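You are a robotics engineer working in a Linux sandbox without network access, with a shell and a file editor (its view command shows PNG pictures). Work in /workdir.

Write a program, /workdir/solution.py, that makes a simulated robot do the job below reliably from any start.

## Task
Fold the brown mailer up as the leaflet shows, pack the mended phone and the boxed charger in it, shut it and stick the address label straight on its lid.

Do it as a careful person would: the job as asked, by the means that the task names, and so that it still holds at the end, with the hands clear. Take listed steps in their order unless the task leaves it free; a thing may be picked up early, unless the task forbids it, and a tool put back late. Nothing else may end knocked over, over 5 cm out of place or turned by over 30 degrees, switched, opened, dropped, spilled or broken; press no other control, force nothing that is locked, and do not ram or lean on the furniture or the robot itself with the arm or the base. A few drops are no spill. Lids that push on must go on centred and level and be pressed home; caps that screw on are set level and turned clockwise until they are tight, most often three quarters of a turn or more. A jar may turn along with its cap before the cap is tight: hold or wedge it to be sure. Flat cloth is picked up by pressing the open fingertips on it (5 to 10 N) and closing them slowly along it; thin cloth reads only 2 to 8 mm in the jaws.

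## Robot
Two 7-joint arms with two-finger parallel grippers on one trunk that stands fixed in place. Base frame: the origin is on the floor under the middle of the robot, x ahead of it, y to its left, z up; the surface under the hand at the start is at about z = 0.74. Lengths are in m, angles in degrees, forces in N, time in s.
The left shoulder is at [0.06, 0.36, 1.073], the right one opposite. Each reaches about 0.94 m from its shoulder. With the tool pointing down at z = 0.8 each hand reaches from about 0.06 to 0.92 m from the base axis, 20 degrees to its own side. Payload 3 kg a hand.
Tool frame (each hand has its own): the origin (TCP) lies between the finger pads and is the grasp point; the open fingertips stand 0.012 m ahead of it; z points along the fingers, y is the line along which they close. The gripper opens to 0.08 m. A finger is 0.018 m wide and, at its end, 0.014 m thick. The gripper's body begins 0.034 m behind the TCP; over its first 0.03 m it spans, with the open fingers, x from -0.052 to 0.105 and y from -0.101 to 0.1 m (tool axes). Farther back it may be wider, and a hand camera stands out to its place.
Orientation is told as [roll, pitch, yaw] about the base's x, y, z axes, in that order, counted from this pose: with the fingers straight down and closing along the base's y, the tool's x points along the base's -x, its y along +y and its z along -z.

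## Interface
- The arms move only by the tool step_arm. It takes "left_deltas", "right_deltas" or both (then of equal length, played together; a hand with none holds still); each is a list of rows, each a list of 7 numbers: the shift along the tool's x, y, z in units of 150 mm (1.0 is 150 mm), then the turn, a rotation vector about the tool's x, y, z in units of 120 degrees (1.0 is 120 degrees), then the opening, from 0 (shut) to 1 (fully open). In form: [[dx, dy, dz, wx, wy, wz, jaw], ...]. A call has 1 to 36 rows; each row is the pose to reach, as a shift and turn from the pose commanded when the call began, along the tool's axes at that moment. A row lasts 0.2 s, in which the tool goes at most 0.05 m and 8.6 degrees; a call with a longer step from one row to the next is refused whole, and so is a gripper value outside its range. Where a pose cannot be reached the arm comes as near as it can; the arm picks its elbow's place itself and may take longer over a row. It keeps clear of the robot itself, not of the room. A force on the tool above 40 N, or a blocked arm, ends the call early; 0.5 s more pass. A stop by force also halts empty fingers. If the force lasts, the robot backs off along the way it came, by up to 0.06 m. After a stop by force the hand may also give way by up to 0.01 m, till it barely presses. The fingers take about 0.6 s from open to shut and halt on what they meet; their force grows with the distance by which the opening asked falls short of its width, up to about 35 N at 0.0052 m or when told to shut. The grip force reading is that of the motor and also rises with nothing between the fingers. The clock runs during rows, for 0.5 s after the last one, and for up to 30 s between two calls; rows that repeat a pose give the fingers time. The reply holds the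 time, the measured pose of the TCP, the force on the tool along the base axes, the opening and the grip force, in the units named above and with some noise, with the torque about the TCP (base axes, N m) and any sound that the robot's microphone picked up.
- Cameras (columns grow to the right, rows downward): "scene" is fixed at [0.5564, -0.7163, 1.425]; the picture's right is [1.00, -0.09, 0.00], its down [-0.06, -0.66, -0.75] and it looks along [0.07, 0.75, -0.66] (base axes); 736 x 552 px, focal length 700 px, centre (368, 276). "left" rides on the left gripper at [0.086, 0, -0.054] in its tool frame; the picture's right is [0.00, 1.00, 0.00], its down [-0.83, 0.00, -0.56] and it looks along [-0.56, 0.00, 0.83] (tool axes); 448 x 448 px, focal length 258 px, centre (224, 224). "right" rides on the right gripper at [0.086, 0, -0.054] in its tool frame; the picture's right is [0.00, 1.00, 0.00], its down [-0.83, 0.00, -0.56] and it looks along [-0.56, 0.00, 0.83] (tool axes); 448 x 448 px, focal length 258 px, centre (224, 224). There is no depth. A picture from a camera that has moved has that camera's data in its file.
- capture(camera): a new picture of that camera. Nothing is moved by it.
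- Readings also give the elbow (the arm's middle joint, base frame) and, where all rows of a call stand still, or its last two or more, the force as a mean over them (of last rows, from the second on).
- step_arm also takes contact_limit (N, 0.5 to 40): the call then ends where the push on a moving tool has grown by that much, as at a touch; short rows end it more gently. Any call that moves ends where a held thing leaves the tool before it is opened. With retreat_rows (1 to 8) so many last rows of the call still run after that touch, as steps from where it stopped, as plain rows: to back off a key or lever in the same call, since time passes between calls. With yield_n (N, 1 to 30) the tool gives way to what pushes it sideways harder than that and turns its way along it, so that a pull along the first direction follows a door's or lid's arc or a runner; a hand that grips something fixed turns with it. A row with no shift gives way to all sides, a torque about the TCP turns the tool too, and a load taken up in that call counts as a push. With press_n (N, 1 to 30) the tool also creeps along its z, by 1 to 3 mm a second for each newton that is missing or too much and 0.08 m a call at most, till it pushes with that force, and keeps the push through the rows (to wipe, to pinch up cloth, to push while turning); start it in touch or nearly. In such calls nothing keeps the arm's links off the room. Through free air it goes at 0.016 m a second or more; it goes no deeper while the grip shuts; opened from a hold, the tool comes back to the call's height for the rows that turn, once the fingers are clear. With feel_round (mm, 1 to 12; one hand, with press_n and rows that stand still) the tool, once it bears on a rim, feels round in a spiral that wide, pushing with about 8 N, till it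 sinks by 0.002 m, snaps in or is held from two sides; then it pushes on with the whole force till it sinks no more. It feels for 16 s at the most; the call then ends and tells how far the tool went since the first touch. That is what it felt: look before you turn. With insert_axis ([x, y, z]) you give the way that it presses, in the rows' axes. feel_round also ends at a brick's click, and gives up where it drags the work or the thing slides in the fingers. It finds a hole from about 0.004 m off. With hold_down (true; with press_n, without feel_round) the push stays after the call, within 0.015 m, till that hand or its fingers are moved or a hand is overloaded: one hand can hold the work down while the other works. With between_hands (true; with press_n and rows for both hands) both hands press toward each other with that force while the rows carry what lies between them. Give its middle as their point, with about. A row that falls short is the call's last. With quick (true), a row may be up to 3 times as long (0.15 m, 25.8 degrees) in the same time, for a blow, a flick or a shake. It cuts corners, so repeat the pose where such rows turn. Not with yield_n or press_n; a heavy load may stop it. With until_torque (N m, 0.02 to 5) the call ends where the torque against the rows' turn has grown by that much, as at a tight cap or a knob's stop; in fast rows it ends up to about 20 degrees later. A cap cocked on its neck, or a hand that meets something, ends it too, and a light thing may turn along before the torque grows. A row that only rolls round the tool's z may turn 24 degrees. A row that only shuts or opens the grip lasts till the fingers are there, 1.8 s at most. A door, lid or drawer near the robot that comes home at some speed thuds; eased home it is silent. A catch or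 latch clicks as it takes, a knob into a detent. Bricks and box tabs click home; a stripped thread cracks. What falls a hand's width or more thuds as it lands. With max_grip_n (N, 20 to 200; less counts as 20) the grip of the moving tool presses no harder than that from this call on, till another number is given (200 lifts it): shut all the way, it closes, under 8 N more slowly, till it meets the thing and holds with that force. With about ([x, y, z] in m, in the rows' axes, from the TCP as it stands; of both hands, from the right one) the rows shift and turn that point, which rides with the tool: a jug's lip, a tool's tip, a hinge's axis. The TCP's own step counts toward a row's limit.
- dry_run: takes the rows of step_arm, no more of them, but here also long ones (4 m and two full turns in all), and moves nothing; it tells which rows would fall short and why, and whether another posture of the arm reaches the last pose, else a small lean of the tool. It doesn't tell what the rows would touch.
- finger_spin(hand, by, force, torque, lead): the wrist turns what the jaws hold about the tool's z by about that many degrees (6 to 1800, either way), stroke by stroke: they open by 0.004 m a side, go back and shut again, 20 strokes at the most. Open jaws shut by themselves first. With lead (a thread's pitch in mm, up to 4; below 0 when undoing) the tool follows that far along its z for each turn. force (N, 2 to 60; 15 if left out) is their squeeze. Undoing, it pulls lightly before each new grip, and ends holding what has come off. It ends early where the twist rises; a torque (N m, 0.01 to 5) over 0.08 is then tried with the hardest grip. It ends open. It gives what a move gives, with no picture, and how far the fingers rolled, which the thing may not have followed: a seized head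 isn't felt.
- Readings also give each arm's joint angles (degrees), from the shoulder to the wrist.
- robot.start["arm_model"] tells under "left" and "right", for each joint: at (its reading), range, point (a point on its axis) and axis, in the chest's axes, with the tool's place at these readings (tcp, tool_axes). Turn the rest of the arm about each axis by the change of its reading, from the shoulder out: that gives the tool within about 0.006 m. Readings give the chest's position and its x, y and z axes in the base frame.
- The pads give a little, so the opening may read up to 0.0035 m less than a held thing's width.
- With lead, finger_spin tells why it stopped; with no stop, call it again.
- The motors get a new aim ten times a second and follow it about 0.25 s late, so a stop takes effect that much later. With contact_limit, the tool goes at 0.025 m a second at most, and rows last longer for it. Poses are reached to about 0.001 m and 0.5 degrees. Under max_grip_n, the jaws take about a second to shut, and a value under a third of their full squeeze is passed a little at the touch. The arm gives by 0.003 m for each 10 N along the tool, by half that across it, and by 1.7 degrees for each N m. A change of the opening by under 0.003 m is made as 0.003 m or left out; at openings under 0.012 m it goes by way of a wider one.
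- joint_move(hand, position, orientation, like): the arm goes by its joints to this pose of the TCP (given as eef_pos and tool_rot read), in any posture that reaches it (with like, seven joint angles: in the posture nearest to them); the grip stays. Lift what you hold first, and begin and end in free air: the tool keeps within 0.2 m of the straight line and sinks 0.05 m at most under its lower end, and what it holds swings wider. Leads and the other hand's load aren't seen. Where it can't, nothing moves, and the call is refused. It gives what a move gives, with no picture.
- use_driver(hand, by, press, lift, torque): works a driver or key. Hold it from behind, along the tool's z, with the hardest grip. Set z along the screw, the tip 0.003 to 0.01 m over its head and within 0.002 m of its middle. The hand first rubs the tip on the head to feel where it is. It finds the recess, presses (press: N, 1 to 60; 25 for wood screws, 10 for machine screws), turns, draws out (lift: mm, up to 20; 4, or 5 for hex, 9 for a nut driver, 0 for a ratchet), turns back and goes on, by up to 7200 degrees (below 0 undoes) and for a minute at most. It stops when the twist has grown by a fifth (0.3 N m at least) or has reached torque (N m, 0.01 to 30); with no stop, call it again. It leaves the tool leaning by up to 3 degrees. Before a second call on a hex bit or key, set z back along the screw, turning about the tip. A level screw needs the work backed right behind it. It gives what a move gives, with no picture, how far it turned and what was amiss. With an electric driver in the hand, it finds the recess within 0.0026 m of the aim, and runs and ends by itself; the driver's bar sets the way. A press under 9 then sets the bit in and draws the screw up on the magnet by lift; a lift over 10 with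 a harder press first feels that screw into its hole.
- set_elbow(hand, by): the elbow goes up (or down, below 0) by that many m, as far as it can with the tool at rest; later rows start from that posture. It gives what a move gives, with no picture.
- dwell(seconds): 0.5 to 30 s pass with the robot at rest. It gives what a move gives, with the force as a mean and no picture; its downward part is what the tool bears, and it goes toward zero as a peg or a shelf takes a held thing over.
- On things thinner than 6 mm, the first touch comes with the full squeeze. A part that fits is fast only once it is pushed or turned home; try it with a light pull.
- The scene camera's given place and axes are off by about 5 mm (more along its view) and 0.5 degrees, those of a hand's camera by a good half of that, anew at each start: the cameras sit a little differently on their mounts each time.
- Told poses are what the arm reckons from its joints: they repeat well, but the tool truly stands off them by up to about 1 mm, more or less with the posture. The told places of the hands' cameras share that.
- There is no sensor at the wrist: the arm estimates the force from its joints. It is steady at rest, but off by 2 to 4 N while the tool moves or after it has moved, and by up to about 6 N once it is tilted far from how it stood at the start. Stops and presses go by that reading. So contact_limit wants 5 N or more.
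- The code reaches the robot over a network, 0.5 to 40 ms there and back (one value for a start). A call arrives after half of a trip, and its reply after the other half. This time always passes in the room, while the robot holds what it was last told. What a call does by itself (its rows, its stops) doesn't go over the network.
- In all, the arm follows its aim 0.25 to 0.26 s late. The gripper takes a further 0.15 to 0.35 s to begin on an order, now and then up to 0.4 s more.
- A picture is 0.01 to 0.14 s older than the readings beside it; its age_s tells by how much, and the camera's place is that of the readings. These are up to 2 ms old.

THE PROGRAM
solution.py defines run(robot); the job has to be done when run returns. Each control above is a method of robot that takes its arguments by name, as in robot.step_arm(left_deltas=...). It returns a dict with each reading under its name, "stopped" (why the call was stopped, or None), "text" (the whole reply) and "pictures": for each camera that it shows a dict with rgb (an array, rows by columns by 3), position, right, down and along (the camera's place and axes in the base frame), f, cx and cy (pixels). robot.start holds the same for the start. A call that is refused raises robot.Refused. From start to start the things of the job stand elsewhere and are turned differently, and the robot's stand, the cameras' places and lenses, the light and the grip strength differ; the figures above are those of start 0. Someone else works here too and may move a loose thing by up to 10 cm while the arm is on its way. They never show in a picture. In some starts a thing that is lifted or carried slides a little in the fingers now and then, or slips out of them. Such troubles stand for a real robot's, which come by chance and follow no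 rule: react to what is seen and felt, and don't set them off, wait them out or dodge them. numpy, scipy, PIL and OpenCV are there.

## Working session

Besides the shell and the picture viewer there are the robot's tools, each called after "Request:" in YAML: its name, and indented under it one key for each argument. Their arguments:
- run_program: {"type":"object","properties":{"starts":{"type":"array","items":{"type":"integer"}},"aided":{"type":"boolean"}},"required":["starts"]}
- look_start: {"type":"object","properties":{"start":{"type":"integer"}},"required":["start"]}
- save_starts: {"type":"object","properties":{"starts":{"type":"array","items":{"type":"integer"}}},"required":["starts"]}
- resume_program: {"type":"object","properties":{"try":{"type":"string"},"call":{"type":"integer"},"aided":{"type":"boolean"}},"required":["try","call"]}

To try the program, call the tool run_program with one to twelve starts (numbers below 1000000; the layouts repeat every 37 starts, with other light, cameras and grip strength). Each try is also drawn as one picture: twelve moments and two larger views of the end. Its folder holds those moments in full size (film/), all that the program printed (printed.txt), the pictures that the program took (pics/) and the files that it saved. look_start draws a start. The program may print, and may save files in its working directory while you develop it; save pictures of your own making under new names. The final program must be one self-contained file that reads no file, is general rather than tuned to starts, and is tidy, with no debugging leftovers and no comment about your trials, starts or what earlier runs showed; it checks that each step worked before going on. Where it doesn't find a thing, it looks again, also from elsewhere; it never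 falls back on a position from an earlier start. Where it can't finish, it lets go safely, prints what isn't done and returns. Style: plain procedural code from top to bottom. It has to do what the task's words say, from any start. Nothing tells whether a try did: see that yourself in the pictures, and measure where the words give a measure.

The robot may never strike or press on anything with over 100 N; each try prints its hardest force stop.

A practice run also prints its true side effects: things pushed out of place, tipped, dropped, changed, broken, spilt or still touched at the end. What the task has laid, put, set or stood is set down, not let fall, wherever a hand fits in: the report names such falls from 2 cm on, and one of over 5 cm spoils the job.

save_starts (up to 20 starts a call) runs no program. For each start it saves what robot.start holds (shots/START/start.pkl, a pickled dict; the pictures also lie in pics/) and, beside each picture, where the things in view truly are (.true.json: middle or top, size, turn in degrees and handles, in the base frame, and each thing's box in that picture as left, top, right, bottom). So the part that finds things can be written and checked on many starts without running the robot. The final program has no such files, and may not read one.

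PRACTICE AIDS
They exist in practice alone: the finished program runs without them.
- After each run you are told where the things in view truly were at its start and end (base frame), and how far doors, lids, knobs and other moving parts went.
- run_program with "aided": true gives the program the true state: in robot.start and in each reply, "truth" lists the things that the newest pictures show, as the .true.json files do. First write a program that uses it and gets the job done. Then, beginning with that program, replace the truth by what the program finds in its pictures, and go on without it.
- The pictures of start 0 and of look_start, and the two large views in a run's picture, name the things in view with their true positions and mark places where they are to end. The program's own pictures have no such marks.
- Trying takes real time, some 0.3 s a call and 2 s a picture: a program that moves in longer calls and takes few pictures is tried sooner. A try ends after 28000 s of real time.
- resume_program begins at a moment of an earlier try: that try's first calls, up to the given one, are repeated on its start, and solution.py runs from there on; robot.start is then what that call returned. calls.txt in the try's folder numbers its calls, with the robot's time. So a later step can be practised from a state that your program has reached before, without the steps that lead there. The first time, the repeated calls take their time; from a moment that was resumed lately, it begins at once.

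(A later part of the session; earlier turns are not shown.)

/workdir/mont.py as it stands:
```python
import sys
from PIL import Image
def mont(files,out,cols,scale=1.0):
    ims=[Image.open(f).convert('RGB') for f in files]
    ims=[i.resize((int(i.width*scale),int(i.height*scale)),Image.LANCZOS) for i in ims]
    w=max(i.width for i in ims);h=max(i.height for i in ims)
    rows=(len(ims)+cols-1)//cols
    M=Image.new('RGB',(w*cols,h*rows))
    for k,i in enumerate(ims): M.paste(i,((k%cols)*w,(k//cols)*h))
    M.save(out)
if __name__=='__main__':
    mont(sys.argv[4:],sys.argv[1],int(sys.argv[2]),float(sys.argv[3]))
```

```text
truly, at the end (base frame, m): address label middle [0.623, -0.047, 0.799], turned -95.0 degrees; brown mailer left wall top middle [0.634, 0.063, 0.8], turned to 86.0 degrees (shut 90.0, open 0.0); brown mailer right wall top middle [0.62, -0.112, 0.8], turned to 85.8 degrees (shut 90.0, open 0.0); brown mailer left lid wing middle [0.635, 0.053, 0.776], turned to 95.7 degrees (shut 90.0, open 0.0); brown mailer right lid wing middle [0.622, -0.101, 0.776], turned to 96.1 degrees (shut 90.0, open 0.0); brown mailer left outer wall middle [0.635, 0.066, 0.771], turned to 89.5 degrees (shut 90.0, open 0.0); brown mailer left inner wall middle [0.634, 0.059, 0.772], turned to 93.2 degrees (shut 90.0, open 0.0); brown mailer right outer wall middle [0.62, -0.115, 0.771], turned to 89.5 degrees (shut 90.0, open 0.0); brown mailer right inner wall middle [0.621, -0.108, 0.772], turned to 93.5 degrees (shut 90.0, open 0.0); brown mailer lid middle [0.628, -0.024, 0.797], turned to 91.5 degrees (shut 90.0, open 0.0); brown mailer front wall middle [0.576, -0.02, 0.77], turned to 89.3 degrees (shut 90.0, open 0.0); brown mailer tuck flap middle [0.579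, -0.02, 0.769], turned to 88.1 degrees (shut 90.0, open 0.0); brown mailer back wall middle [0.678, -0.028, 0.771], turned to 91.2 degrees (shut 90.0, open 0.0); display module middle [0.56, 0.27, 0.754], turned 90.0 degrees; keypad middle [0.715, 0.27, 0.756], turned -90.0 degrees; parts rest middle [0.66, 0.315, 0.746], turned -90.0 degrees
truly, parts that move: brown mailer right inner wall turns from 90 (shut) to 0 (open) degrees: -0 at the start, -0 to 154.8 on the way, 93.5 at the end; brown mailer left inner wall turns from 90 (shut) to 0 (open) degrees: 0 at the start, 0 to 154.5 on the way, 93.2 at the end; brown mailer right wall top turns from 90 (shut) to 0 (open) degrees: -0 at the start, -0 to 89.8 on the way, 85.8 at the end; brown mailer left wall top turns from 90 (shut) to 0 (open) degrees: -0 at the start, -0 to 89.4 on the way, 86 at the end; brown mailer right outer wall turns from 90 (shut) to 0 (open) degrees: -0 at the start, -0.3 to 90.5 on the way, 89.5 at the end; brown mailer right front ear turns from 90 (shut) to 0 (open) degrees: -0 at the start, -77.7 to 172 on the way, 89.4 at the end; brown mailer right back ear turns from 90 (shut) to 0 (open) degrees: 0 at the start, 0 to 172 on the way, 89.5 at the end; brown mailer right lid wing turns from 90 (shut) to 0 (open) degrees: 0 at the start, -3.3 to 172 on the way, 96.1 at the end
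The mailer is folded, packed, shut and labelled.

start 73: the program ran to its end; ended at 1184 s after 645 calls; force stops 0; side effects: none; picture: runs/075_start73/film.png
truly, at the start (base frame, m): brown mailer middle [0.642, -0.189, 0.741], turned 38.0 degrees; mended phone middle [0.75, 0.185, 0.748], turned -29.0 degrees; brown mailer inside top [0.639, -0.186, 0.743], turned 38.0 degrees; boxed charger middle [0.579, 0.196, 0.749], turned 9.0 degrees; address label middle [0.66, -0.398, 0.815], turned -97.0 degrees; brown mailer left wall top middle [0.522, -0.284, 0.741], turned to -0.0 degrees (shut 90.0, open 0.0); brown mailer left outer wall middle [0.548, -0.264, 0.741], turned to -0.0 degrees (shut 90.0, open 0.0); display module middle [0.51, 0.32, 0.754], turned 90.0 degrees; earpiece middle [0.585, 0.32, 0.754], turned -90.0 degrees; brown mailer left inner wall middle [0.497, -0.303, 0.741], turned to -0.0 degrees (shut 90.0, open 0.0); brown mailer left back ear middle [0.506, -0.195, 0.741], turned to 0.0 degrees (shut 90.0, open 0.0); brown mailer left front ear middle [0.604, -0.32, 0.741], turned to -0.0 degrees (shut 90.0, open 0.0); brown mailer tuck flap middle [0.496, -0.005, 0.741], turned to -0.0 degrees (shut 90.0, open 0.0); keypad middle [0.665, 0.32, 0.756], turned -90.0 degrees; brown mailer right lid wing middle [0.622, -0.002, 0.741], turned to 0.0 degrees (shut 90.0, open 0.0); brown mailer left lid wing middle [0.464, -0.126, 0.741], turned to 0.0 degrees (shut 90.0, open 0.0)
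truly, at the end (base frame, m): address label middle [0.554, -0.037, 0.799], turned -91.0 degrees; brown mailer right wall top middle [0.553, -0.104, 0.8], turned to 85.1 degrees (shut 90.0, open 0.0); brown mailer left wall top middle [0.558, 0.071, 0.8], turned to 86.1 degrees (shut 90.0, open 0.0); brown mailer right lid wing middle [0.554, -0.093, 0.776], turned to 96.2 degrees (shut 90.0, open 0.0); brown mailer left lid wing middle [0.559, 0.061, 0.776], turned to 95.7 degrees (shut 90.0, open 0.0); brown mailer right outer wall middle [0.553, -0.107, 0.771], turned to 89.5 degrees (shut 90.0, open 0.0); brown mailer right inner wall middle [0.553, -0.1, 0.772], turned to 94.1 degrees (shut 90.0, open 0.0); brown mailer left outer wall middle [0.558, 0.075, 0.771], turned to 89.5 degrees (shut 90.0, open 0.0); brown mailer left inner wall middle [0.558, 0.068, 0.772], turned to 93.1 degrees (shut 90.0, open 0.0); brown mailer lid middle [0.556, -0.016, 0.797], turned to 91.5 degrees (shut 90.0, open 0.0); brown mailer front wall middle [0.504, -0.015, 0.77], turned to 89.3 degrees (shut 90.0, open 0.0); brown mailer tuck flap middle [0.507, -0.015, 0.769], turned to 88.1 degrees (shut 90.0, open 0.0); brown mailer back wall middle [0.606, -0.018, 0.771], turned to 91.2 degrees (shut 90.0, open 0.0); display module middle [0.51, 0.32, 0.754], turned 90.0 degrees; keypad middle [0.665, 0.32, 0.756], turned -90.0 degrees; parts rest middle [0.61, 0.365, 0.746], turned -90.0 degrees
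truly, parts that move: brown mailer left wall top turns from 90 (shut) to 0 (open) degrees: -0 at the start, -0 to 89.9 on the way, 86.1 at the end; brown mailer left outer wall turns from 90 (shut) to 0 (open) degrees: -0 at the start, -0.2 to 90.5 on the way, 89.5 at the end; brown mailer left inner wall turns from 90 (shut) to 0 (open) degrees: -0 at the start, -0.1 to 154.7 on the way, 93.1 at the end; brown mailer left back ear turns from 90 (shut) to 0 (open) degrees: 0 at the start, 0 to 172 on the way, 89.5 at the end; brown mailer left front ear turns from 90 (shut) to 0 (open) degrees: -0 at the start, -78 to 172 on the way, 89.6 at the end; brown mailer tuck flap turns from 90 (shut) to 0 (open) degrees: -0 at the start, -3.6 to 125.5 on the way, 88.1 at the end; brown mailer right lid wing turns from 90 (shut) to 0 (open) degrees: 0 at the start, -3.2 to 172 on the way, 96.2 at the end; brown mailer left lid wing turns from 90 (shut) to 0 (open) degrees: 0 at the start, 0 to 172 on the way, 95.7 at the end
The mailer is folded, packed, shut and labelled.
```

```bash
cd /workdir && ls runs/075_start43 runs/075_start43/film && tail -40 runs/075_start43/calls.txt | cut -c1-220 && cat dev/over.py && cat mk.py
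```

```text
runs/075_start43:
calls.txt
film
film.png
pics
printed.txt
solution.py

runs/075_start43/film:
00_0s.png
01_50s.png
02_73s.png
03_111s.png
04_139s.png
05_200s.png
06_249s.png
07_355s.png
08_439s.png
09_605s.png
10_708s.png
11_803s.png
394 732.7 s step_arm
395 734.2 s step_arm
396 735.3 s step_arm
397 736.6 s step_arm
398 739.5 s joint_move
399 741.5 s joint_move
400 742.7 s step_arm
401 742.7 s capture
402 742.8 s capture
403 745.9 s joint_move
404 748.0 s step_arm
405 751.6 s step_arm
406 753.1 s step_arm
407 753.2 s capture
408 755.1 s joint_move
409 757.5 s step_arm
410 758.8 s step_arm
411 761.8 s step_arm
412 763.1 s step_arm
413 766.0 s step_arm
414 767.6 s step_arm
415 768.7 s step_arm
416 769.9 s step_arm
417 772.7 s joint_move
418 774.7 s joint_move
419 776.6 s step_arm
420 776.7 s capture
421 776.7 s capture
422 779.9 s joint_move
423 782.1 s step_arm
424 785.8 s step_arm
425 787.4 s step_arm
426 787.4 s capture
427 789.4 s joint_move
428 792.5 s step_arm
429 794.1 s step_arm
430 797.1 s step_arm
431 798.4 s step_arm
432 801.4 s step_arm
433 802.9 s step_arm


# ======== practice overlay
import pickle, base64, zlib, time
np.set_printoptions(precision=1, suppress=True, linewidth=200)
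import builtins
FULL = []
def print(*a):
    s = ' '.join(map(str, a)); FULL.append(s)
    if s.startswith('Not done'): s = s.split(',')[0]
    if OPT.get('quiet', 1) and (s[0].isdigit() or s.startswith(('  v', '  c', '  find', '  edge', '  REFUSED')) or 'click' in s): return
    builtins.print((f'[{STEP[0]}@{COUNT[0]}] ' if OPT.get('quiet', 1) else '') + s.split(' (the readings')[0][:150])
TRUTH = {}; LOG = []; CALLS = []; COUNT = [OPT.get('call', 0)]; STEP = [-1]; T0 = time.time()
class Counted:
    def __init__(s, r): s.r = r; s.start = r.start; s.Refused = r.Refused
    def __getattr__(s, k):
        f = getattr(s.r, k)
        def g(**kw):
            COUNT[0] += 1
            try: out = f(**kw)
            except s.Refused as why: print('  REFUSED', k, kw.get('hand'), str(why)[:90]); raise
            for l in out.get('text', '').split('\n'):
                if 'heard' in l or 'out of reach' in l: print('  @%d' % COUNT[0], l[:170])
            if k != 'capture': CALLS.append((COUNT[0], k, {a: b for a, b in out.items() if a not in ('pictures', 'truth')}))
            if out.get('stopped') and 'as much as was asked' not in out['stopped'] and frame:
                for h in (NAME if 'held thing' not in out['stopped'] else ()):
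                    print(f"  STOP@{COUNT[0]} {NAME[h][0]} tcp[{I(local(vec(*out[NAME[h] + '_eef_pos']) * 1000))}] F[{I(vec(*out[NAME[h] + '_wrist_force']) @ frame['axes'])}] q[{I(out[NAME[h] + '_joint angles'])}]")
                if OPT.get('strict') and 'held thing' not in out['stopped']:
                    for c in ('scene', 'left', 'right'): s.capture(camera=c)
            if k == 'capture':
                TRUTH.update({t['name']: t for t in out.get('truth') or []})
                LOG.append(dict(n=COUNT[0], step=STEP[0], cam=kw['camera'], truth=out.get('truth'), frame=frame.get('pose'), bend=dict(bend), locked=set(locked), mount=dict(mount), reading={a: b for a, b in reading.items() if a not in ('pictures', 'truth', 'arm_model', 'text')}))
            return out
        return g
def tname(p): return 'brown mailer ' + {'tuck': 'tuck flap'}.get(p, p) if isinstance(p, str) else f"brown mailer {NAME[p[1]]} {p[0].replace('wing', 'lid wing')}"
def sname(p): return (p[0] + p.split()[-1][:2] if ' ' in p else p[:2]) if isinstance(p, str) else NAME[p[1]][0] + sname(p[0])
def tpose(n): t = TRUTH.get(n); return None if t is None else vec(t['centre'][0] * 1000, t['centre'][1] * 1000, t['yaw'])
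def I(v): return ','.join(f'{x:.0f}' for x in v)
LAST = {}
_measure = measure_mailer
def measure_mailer(views):
    ok = _measure(views); t = tpose('brown mailer'); s = ''
    if t is not None:
        e = frame['pose'] - t; e[2] = wrap(e[2])
        if abs(e).max() > 1.3 or not ok: s += f' ERR{e.round(1)}' + ('' if ok else ' LOST')
        if TRUTH['brown mailer']['tilt'] > 1: s += f" tilt{TRUTH['brown mailer']['tilt']}"
    for p in PANELS:
        a = TRUTH.get(tname(p), {}).get('now')
        if a is None: continue
        if abs(a - bend.get(p, 0)) > 7: s += f' {sname(p)}={a:.0f}({bend.get(p, 0):.0f})'
        elif abs(a - LAST.get(p, 0)) > 4: s += f' {sname(p)}={a:.0f}'
        else: continue
        LAST[p] = a
    if s: print('  ' + ('c' if len(views) == 1 else 'v') + s)
    TRUTH.clear(); return ok
_find = find
def find(views, thing, around, span):
    p = _find(views, thing, around, span); t = tpose({'phone': 'mended phone', 'charger': 'boxed charger', 'label': 'address label', 'mat': 'parts rest'}[thing['name']])
    if p is None: print('  NOT FOUND', thing['name'], t, round(SCORE[0], 2))
    elif t is not None:
        e = p - t; e[2] = wrap(e[2], 180)
        print('  find', thing['name'][:2], f'{SCORE[0]:.2f}', 'ERR%s' % e if abs(e).max() > (8 if thing is MAT else 2.5) else '')
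    return p
def state(tag='', cams=('right', 'left')):
    TRUTH.clear()
    for c in cams: robot.capture(camera=c)
    t = tpose('brown mailer'); A = ' '.join(f"{sname(p)}={TRUTH[tname(p)]['now']:.1f}" for p in PANELS if tname(p) in TRUTH and sname(p) in OPT.get('show', '').split())
    F = ' '.join(f"{NAME[h][0].upper()}[{I(vec(*reading[NAME[h] + '_wrist_force']) @ frame['axes'])}]g{gap(h):.0f}" for h in NAME)
    if 'address label' in TRUTH and STEP[0] > 22: L = TRUTH['address label']; A += f" lab[{I((vec(*L['centre']) * 1000 - placed((0, 0, 75), places_of['label'])) @ spin(places_of['label'][2]))}]/{L['tilt']:.0f}"
    print('  v' if OPT.get('hush') else '   ', tag, A, '' if t is None else f"d={I(local(vec(*t[:2], 740))[:2])},{wrap(t[2] - frame['pose'][2]):.0f} t{TRUTH['brown mailer']['tilt']}", F); TRUTH.clear()
_go = go
def go(hand, *way, **o):
    import inspect as ins
    try: return _go(hand, *way, **o)
    finally:
        fs = [f for f in ins.stack(0)[1:5] if f.function not in ('go', 'jaws')]
        if fs and fs[0].function in OPT.get('trace', '').split(): state(f'{fs[0].function[:7]}:{fs[0].lineno}', OPT.get('cams', ('right', 'left')))
_search = search; SCORE = [0]
def search(*a):
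    r = _search(*a); SCORE[0] = r[1]; return r
_pinch = measure_pinch
def measure_pinch():
    _pinch(); t = TRUTH.get('address label'); p, R = measured(RIGHT); print('  v pinch', pinch, t and (vec(*t['centre']) * 1000 - p) @ R)
_onlid = label_on_lid
def label_on_lid():
    r = _onlid(); print('  v label', r); return r
SAVED = ('aim', 'mount', 'frame', 'bend', 'locked', 'places_of', 'room', 'unsure', 'pinch'); STATES = {}
_achieve = achieve
def achieve(what, step, *a):
    STEP[0] += 1
    if STEP[0] < OPT.get('first', 0) or STEP[0] in OPT.get('skip', ()): return
    if STEP[0] > OPT.get('last', 99): raise Trouble('end')
    if STEP[0] == OPT.get('first', 0) and 'state' in OPT:
        z = pickle.loads(zlib.decompress(base64.b64decode(OPT['state'])))
        for k in SAVED: globals()[k].clear(); globals()[k].update(z.get(k, ()))
        reading.update(z['reading']); LAST.update(bend)
    STATES[STEP[0]] = COUNT[0], pickle.dumps({**{k: globals()[k] for k in SAVED}, 'reading': {a: b for a, b in reading.items() if a not in ('pictures', 'truth', 'arm_model')}})
    print(f'{STEP[0]}@{COUNT[0]} {what}')
    try: _achieve(what, step, *a)
    finally:
        pickle.dump((STATES, LOG, CALLS), open('log.pkl', 'wb'))
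    if step is survey: print('  edge', room['edge'], 'goal', room['goal'], 'err', wrap(frame['pose'] - tpose('brown mailer')) if 'brown mailer' in TRUTH else '')
_withdraw = withdraw; FAILS = [0]
def withdraw():
    FAILS[0] += 1
    if FAILS[0] >= OPT.get('strict', 99):
        print('   T', ' '.join(f"{sname(p)}={t['now']:.0f}" for t in sum([robot.capture(camera=c).get('truth') or [] for c in ('scene',)], []) for p in PANELS if tname(p) == t['name'] and abs(t['now']) > 2))
        for c in ('left', 'right'): robot.capture(camera=c)
        raise Trouble('strict')
    _withdraw()
_run = run
def run(r):
    try: _run(Counted(r))
    finally: print(f'real {time.time() - T0:.0f} s'); open('full.txt', 'w').write('\n'.join(FULL))
#!/usr/bin/env python3
"""mk.py final | mk.py "dict(opts)" [run step]: builds solution.py (with the practice overlay unless final)"""
import sys,glob,pickle,base64,zlib,py_compile
s=''.join(open(f).read() for f in sorted(glob.glob('/workdir/src/*.py')))
if sys.argv[1]!='final':
    o=eval(sys.argv[1])
    if len(sys.argv)>2:
        d=glob.glob(f'/workdir/runs/{sys.argv[2]}*')[0]; n,z=pickle.load(open(d+'/log.pkl','rb'))[0][int(sys.argv[3])]
        o.update(first=int(sys.argv[3]),call=n,state=base64.b64encode(zlib.compress(z)).decode()); print('resume',d.split('/')[-1],n)
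    s+=f'\n\nOPT = {o!r}\n'+open('/workdir/dev/over.py').read()+''.join(open('/workdir/dev/'+f).read() for f in o.get('extra','').split())
open('/workdir/solution.py','w').write(s); py_compile.compile('/workdir/solution.py',doraise=True)
```

View /workdir/runs/075_start43/film.png

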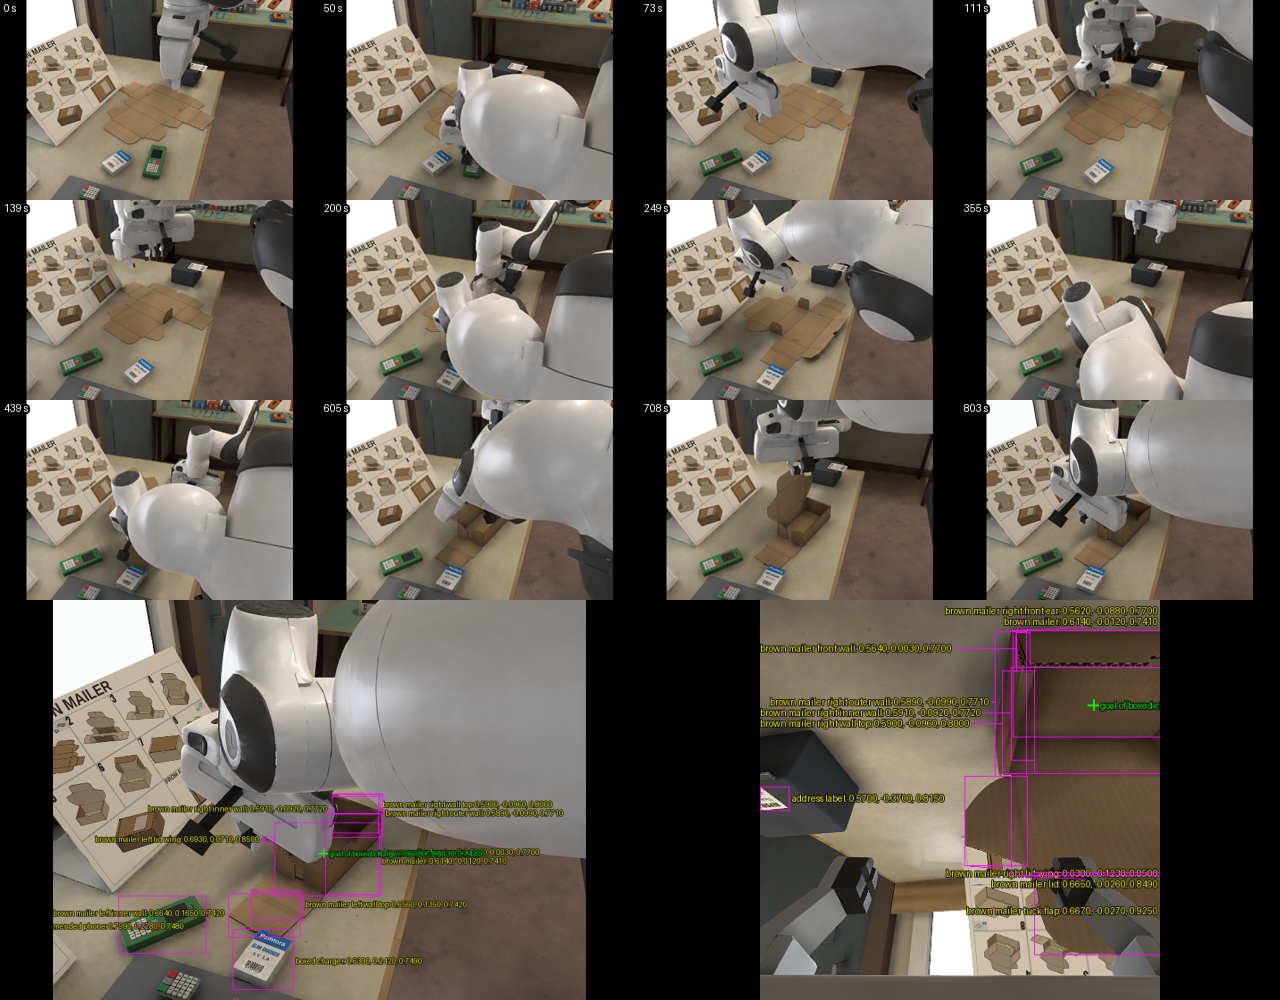

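View /workdir/runs/075_start56/film.png

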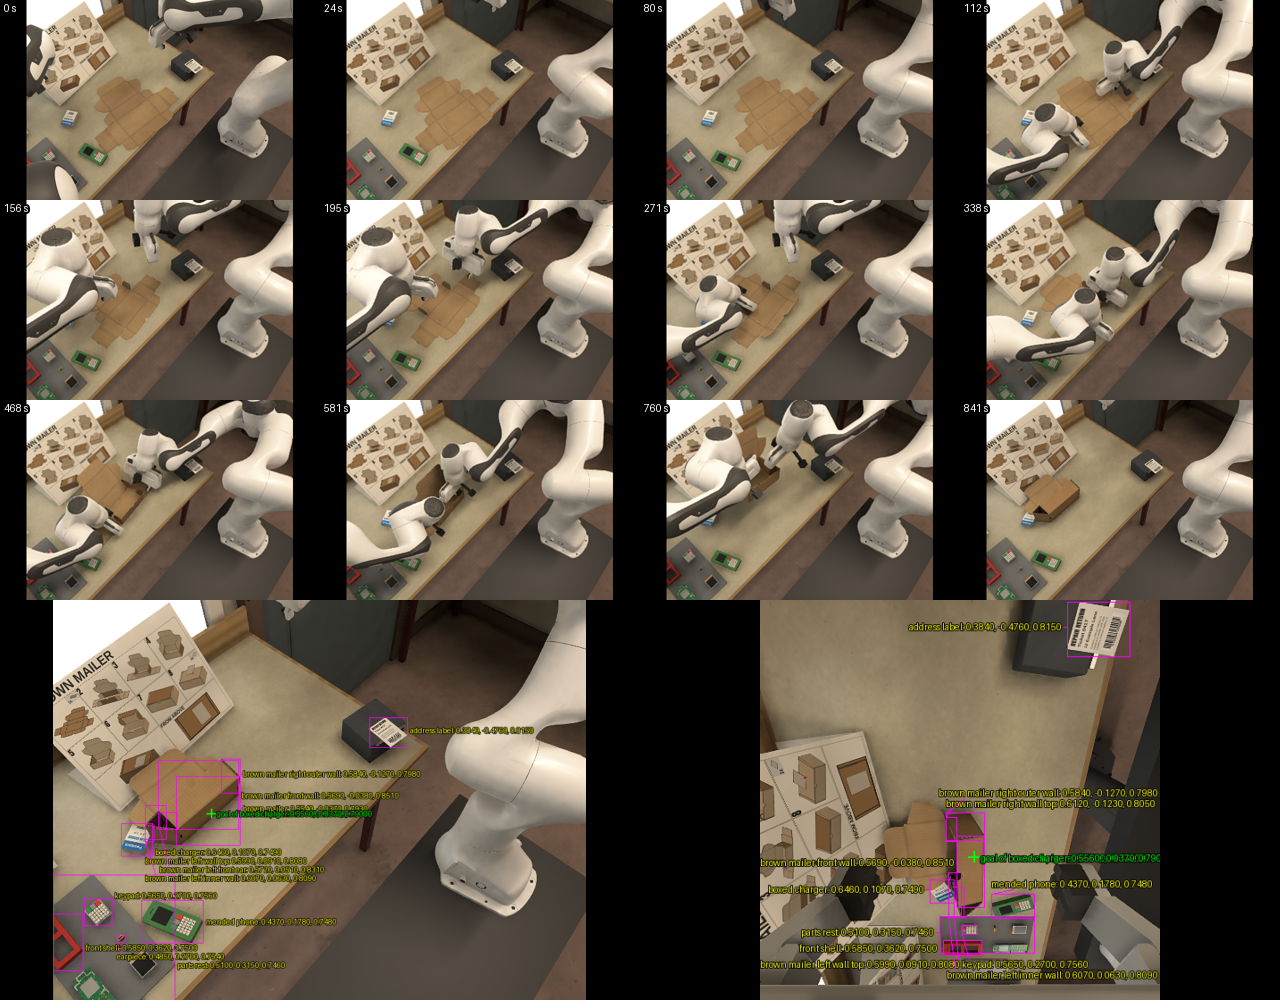

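View /workdir/runs/075_start62/film.png

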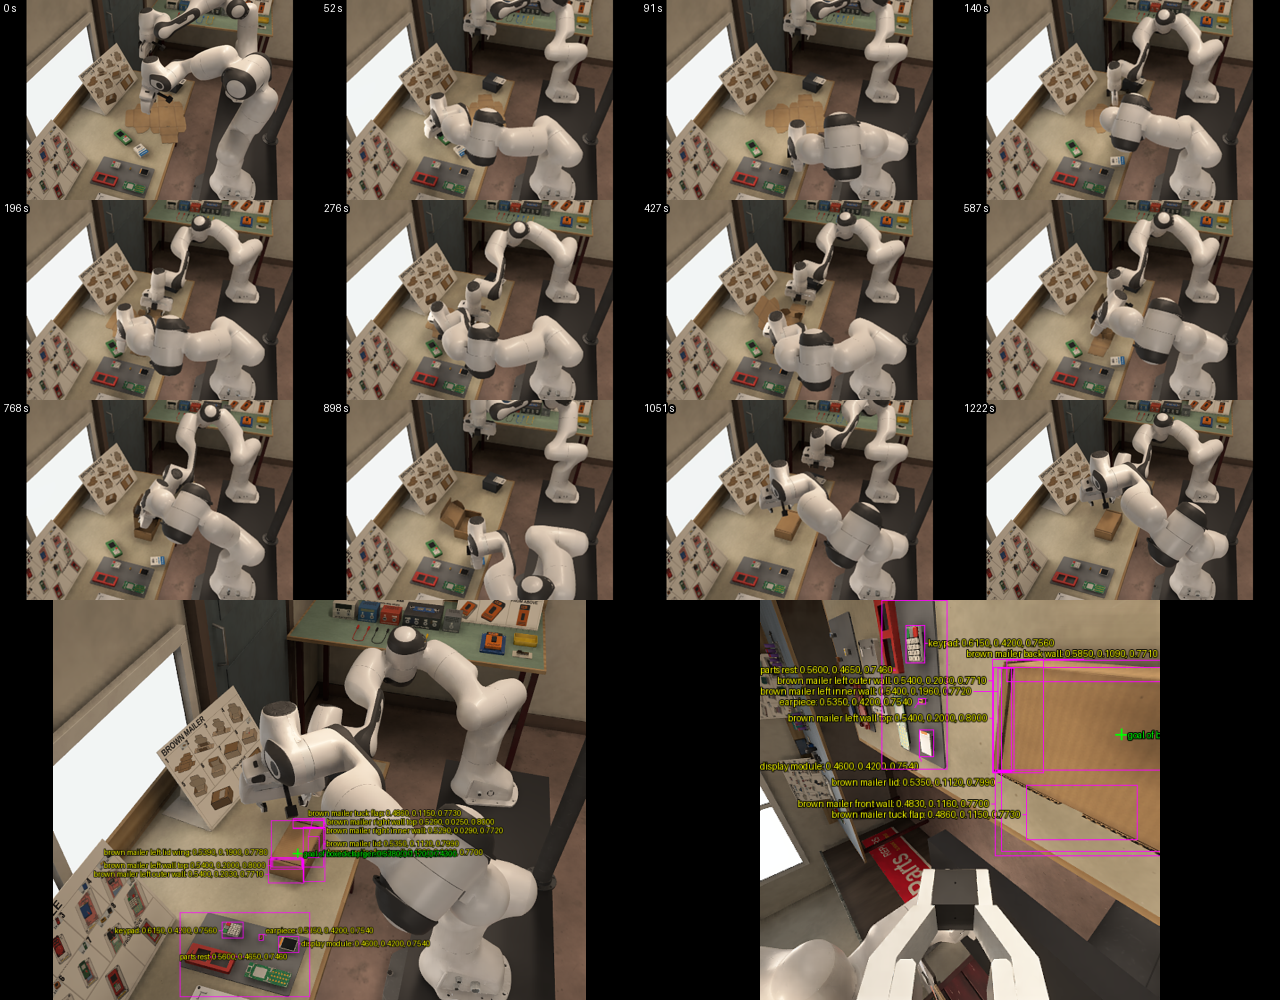

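```bash
cd /workdir && grep -n -v -E '^[0-9]+ [0-9.]+ s (step_arm|joint_move|capture|dwell)$' runs/075_start56/calls.txt runs/075_start62/calls.txt | head; ls runs/075_start56/pics | tail -50 | tr '\n' ' '; echo; ls runs/075_start62/pics | tail -60 | tr '\n' ' '; sed -n '565,674p' runs/075_start62/calls.txt | awk '{printf "%s:%s:%s ", $1,$2,substr($4,1,1)}'
```

```text
412_right.json 412_right.png 417_left.json 417_left.png 436_left.json 436_left.png 437_right.json 437_right.png 442_left.json 442_left.png 470_left.json 470_left.png 471_right.json 471_right.png 474_left.json 474_left.png 475_right.json 475_right.png 480_left.json 480_left.png 481_right.json 481_right.png 484_left.json 484_left.png 485_right.json 485_right.png 490_left.json 490_left.png 491_right.json 491_right.png 495_left.json 495_left.png 496_right.json 496_right.png 501_left.json 501_left.png 502_right.json 502_right.png 505_left.json 505_left.png 506_right.json 506_right.png 511_left.json 511_left.png 512_right.json 512_right.png 515_left.json 515_left.png 516_right.json 516_right.png 
607_left.json 607_left.png 608_right.json 608_right.png 613_right.json 613_right.png 627_left.json 627_left.png 628_right.json 628_right.png 631_right.json 631_right.png 658_left.json 658_left.png 659_right.json 659_right.png 662_left.json 662_left.png 663_right.json 663_right.png 664_left.json 664_left.png 665_right.json 665_right.png 667_right.json 667_right.png 678_left.json 678_left.png 684_left.json 684_left.png 685_right.json 685_right.png 688_left.json 688_left.png 689_right.json 689_right.png 690_left.json 690_left.png 691_right.json 691_right.png 693_right.json 693_right.png 704_left.json 704_left.png 710_left.json 710_left.png 711_right.json 711_right.png 714_left.json 714_left.png 715_right.json 715_right.png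 716_left.json 716_left.png 717_right.json 717_right.png 719_right.json 719_right.png 729_left.json 729_left.png 565:1032.8:s 566:1040.3:s 567:1042.0:s 568:1043.5:s 569:1044.8:s 570:1046.1:j 571:1047.8:j 572:1048.9:s 573:1048.9:c 574:1048.9:c 575:1051.2:j 576:1051.2:c 577:1052.8:j 578:1057.8:s 579:1063.5:s 580:1064.6:s 581:1067.5:s 582:1068.8:s 583:1071.7:s 584:1072.8:s 585:1073.7:j 586:1076.2:s 587:1077.6:s 588:1079.3:s 589:1082.2:s 590:1084.3:s 591:1086.6:s 592:1087.9:s 593:1090.8:s 594:1092.9:s 595:1096.7:s 596:1097.7:j 597:1097.7:c 598:1097.7:c 599:1100.3:j 600:1101.0:j 601:1101.0:c 602:1101.1:c 603:1101.2:c 604:1101.2:c 605:1103.1:j 606:1103.1:c 607:1105.8:j 608:1109.9:s 609:1115.6:s 610:1116.7:s 611:1121.8:s 612:1123.7:s 613:1124.8:s 614:1128.8:j 615:1130.7:s 616:1130.7:c 617:1133.7:s 618:1136.6:s 619:1137.7:s 620:1141.0:j 621:1141.9:j 622:1141.9:c 623:1141.9:c 624:1142.7:j 625:1143.4:j 626:1143.4:c 627:1143.4:c 628:1143.5:c 629:1143.5:c 630:1145.4:j 631:1145.4:c 632:1148.1:j 633:1152.2:s 634:1157.9:s 635:1159.2:s 636:1164.3:s 637:1166.2:s 638:1167.3:s 639:1171.4:j 640:1173.3:s 641:1173.3:c 642:1176.3:s 643:1179.2:s 644:1180.3:s 645:1183.6:j 646:1184.5:j 647:1184.5:c 648:1184.5:c 649:1185.2:j 650:1186.0:j 651:1186.0:c 652:1186.0:c 653:1186.0:c 654:1186.1:c 655:1187.8:j 656:1187.8:c 657:1190.5:j 658:1194.6:s 659:1200.3:s 660:1201.6:s 661:1206.7:s 662:1208.6:s 663:1209.7:s 664:1213.8:j 665:1215.7:s 666:1215.7:c 667:1218.7:s 668:1221.6:s 
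```

```bash
cd /workdir && cd runs && python3 ../mont.py ../view/a.png 4 0.7 075_start56/pics/{436_left,437_right,442_left,470_left}.png 075_start62/pics/{631_right,667_right,678_left,693_right}.png && sed -n '385,425p' 075_start56/calls.txt | awk '{printf "%s:%s:%s ", $1,$2,substr($4,1,1)}'; ls 075_start56/film
```

```text
385:696.2:s 386:697.6:j 387:698.8:s 388:701.2:j 389:701.2:c 390:701.2:c 391:703.9:j 392:706.0:s 393:709.8:s 394:711.3:s 395:711.3:c 396:713.8:j 397:715.7:s 398:718.8:s 399:722.3:s 400:725.7:s 401:727.6:s 402:729.3:s 403:730.0:s 404:732.1:s 405:734.2:s 406:736.8:s 407:738.9:s 408:741.0:s 409:742.8:s 410:744.9:s 411:746.9:s 412:749.8:s 413:751.3:s 414:754.2:s 415:756.8:s 416:758.7:s 417:760.4:s 418:763.1:j 419:764.8:s 420:767.0:j 421:767.0:c 422:767.0:c 423:770.2:j 424:772.1:j 425:772.2:c 00_0s.png
01_24s.png
02_80s.png
03_112s.png
04_156s.png
05_195s.png
06_271s.png
07_338s.png
08_468s.png
09_581s.png
10_760s.png
11_841s.png
```

View /workdir/view/a.png

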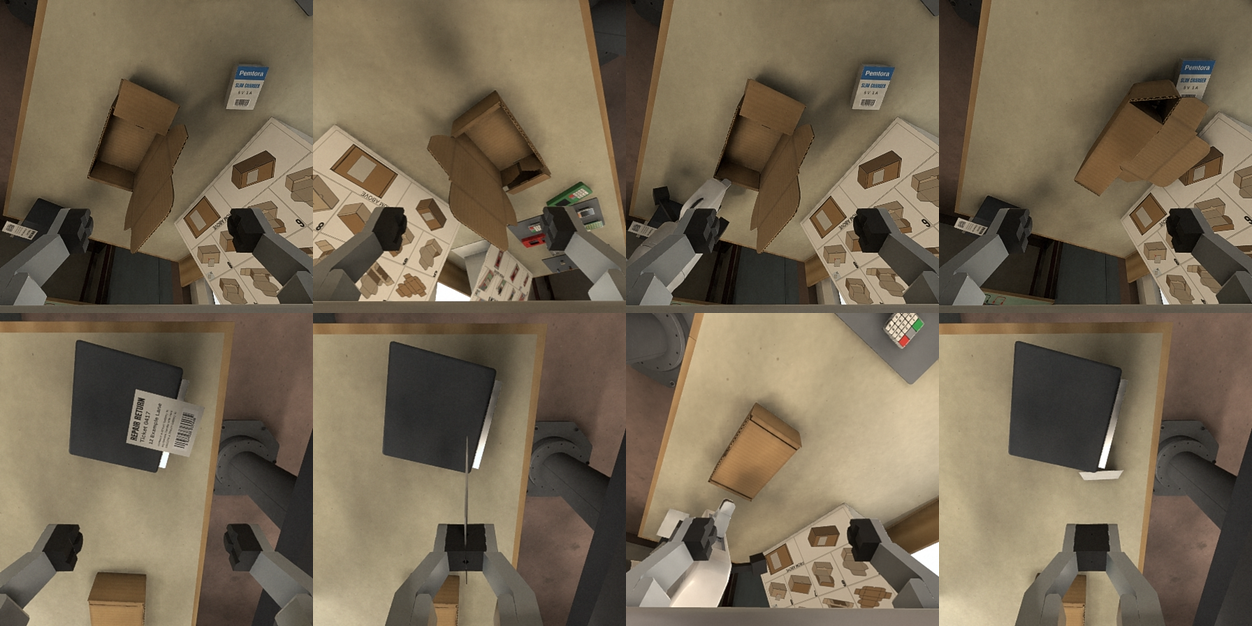

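```bash
cd /workdir && cp solution.py final_075.py && ./mk.py "dict(strict=6,hush=1)" && cat lg.py pr.sh
```

```text
#!/usr/bin/env python3
"""lg.py run start from to : calls in the mailer's frame"""
import sys,glob,pickle,numpy as np
d=glob.glob(f'/workdir/runs/{sys.argv[1]}_start{sys.argv[2]}')[0]
S,L,C=pickle.load(open(d+'/log.pkl','rb'))
a,b=int(sys.argv[3]),int(sys.argv[4]); hands=sys.argv[5] if len(sys.argv)>5 else 'lr'
fr=[l['frame'] for l in L if l['n']<=a+12 and l['frame'] is not None][-1]
c,s=np.cos(np.radians(fr[2])),np.sin(np.radians(fr[2])); A=np.array([[c,-s,0],[s,c,0],[0,0,1]]); O=np.array([fr[0],fr[1],740])
I=lambda v:','.join(f'{x:.0f}' for x in v)
print('frame',fr.round(1))
for n,k,r in C:
    if a<=n<=b: print(n,k[:5],f"{r['clock']:.0f}",*[f"{h[0]}[{I((np.array(r[h+'_eef_pos'])*1000-O)@A)}] F[{I(np.array(r[h+'_wrist_force'])@A)}] g{r[h+'_finger_gap']*1000:.0f}" for h in('left','right') if h[0] in hands],(r['stopped'] or '')[:30])
#!/bin/bash
# pr.sh run start [first step] [last step]: compact log
python3 - "$@" <<'P'
import sys,glob,re
a=sys.argv[1:]; lo=int(a[2]) if len(a)>2 else 0; hi=int(a[3]) if len(a)>3 else 99
for d in sorted(glob.glob(f'/workdir/runs/{a[0]}_start{a[1]}')):
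    out=d.split('/')[-1]; on=lo==0
    for l in open(d+'/full.txt').read().split('\n'):
        m=re.match(r'(\d+)@(\d+)',l)
        if m: on=lo<=int(m[1])<=hi; l='|'+m[0]
        if on: out+=' '+re.sub(' +',' ',l.strip().split(' (the readings')[0].replace('REFUSED joint_move','REF').replace(' it found no way there; nothing moved',''))[:120]
    print(out)
P
```

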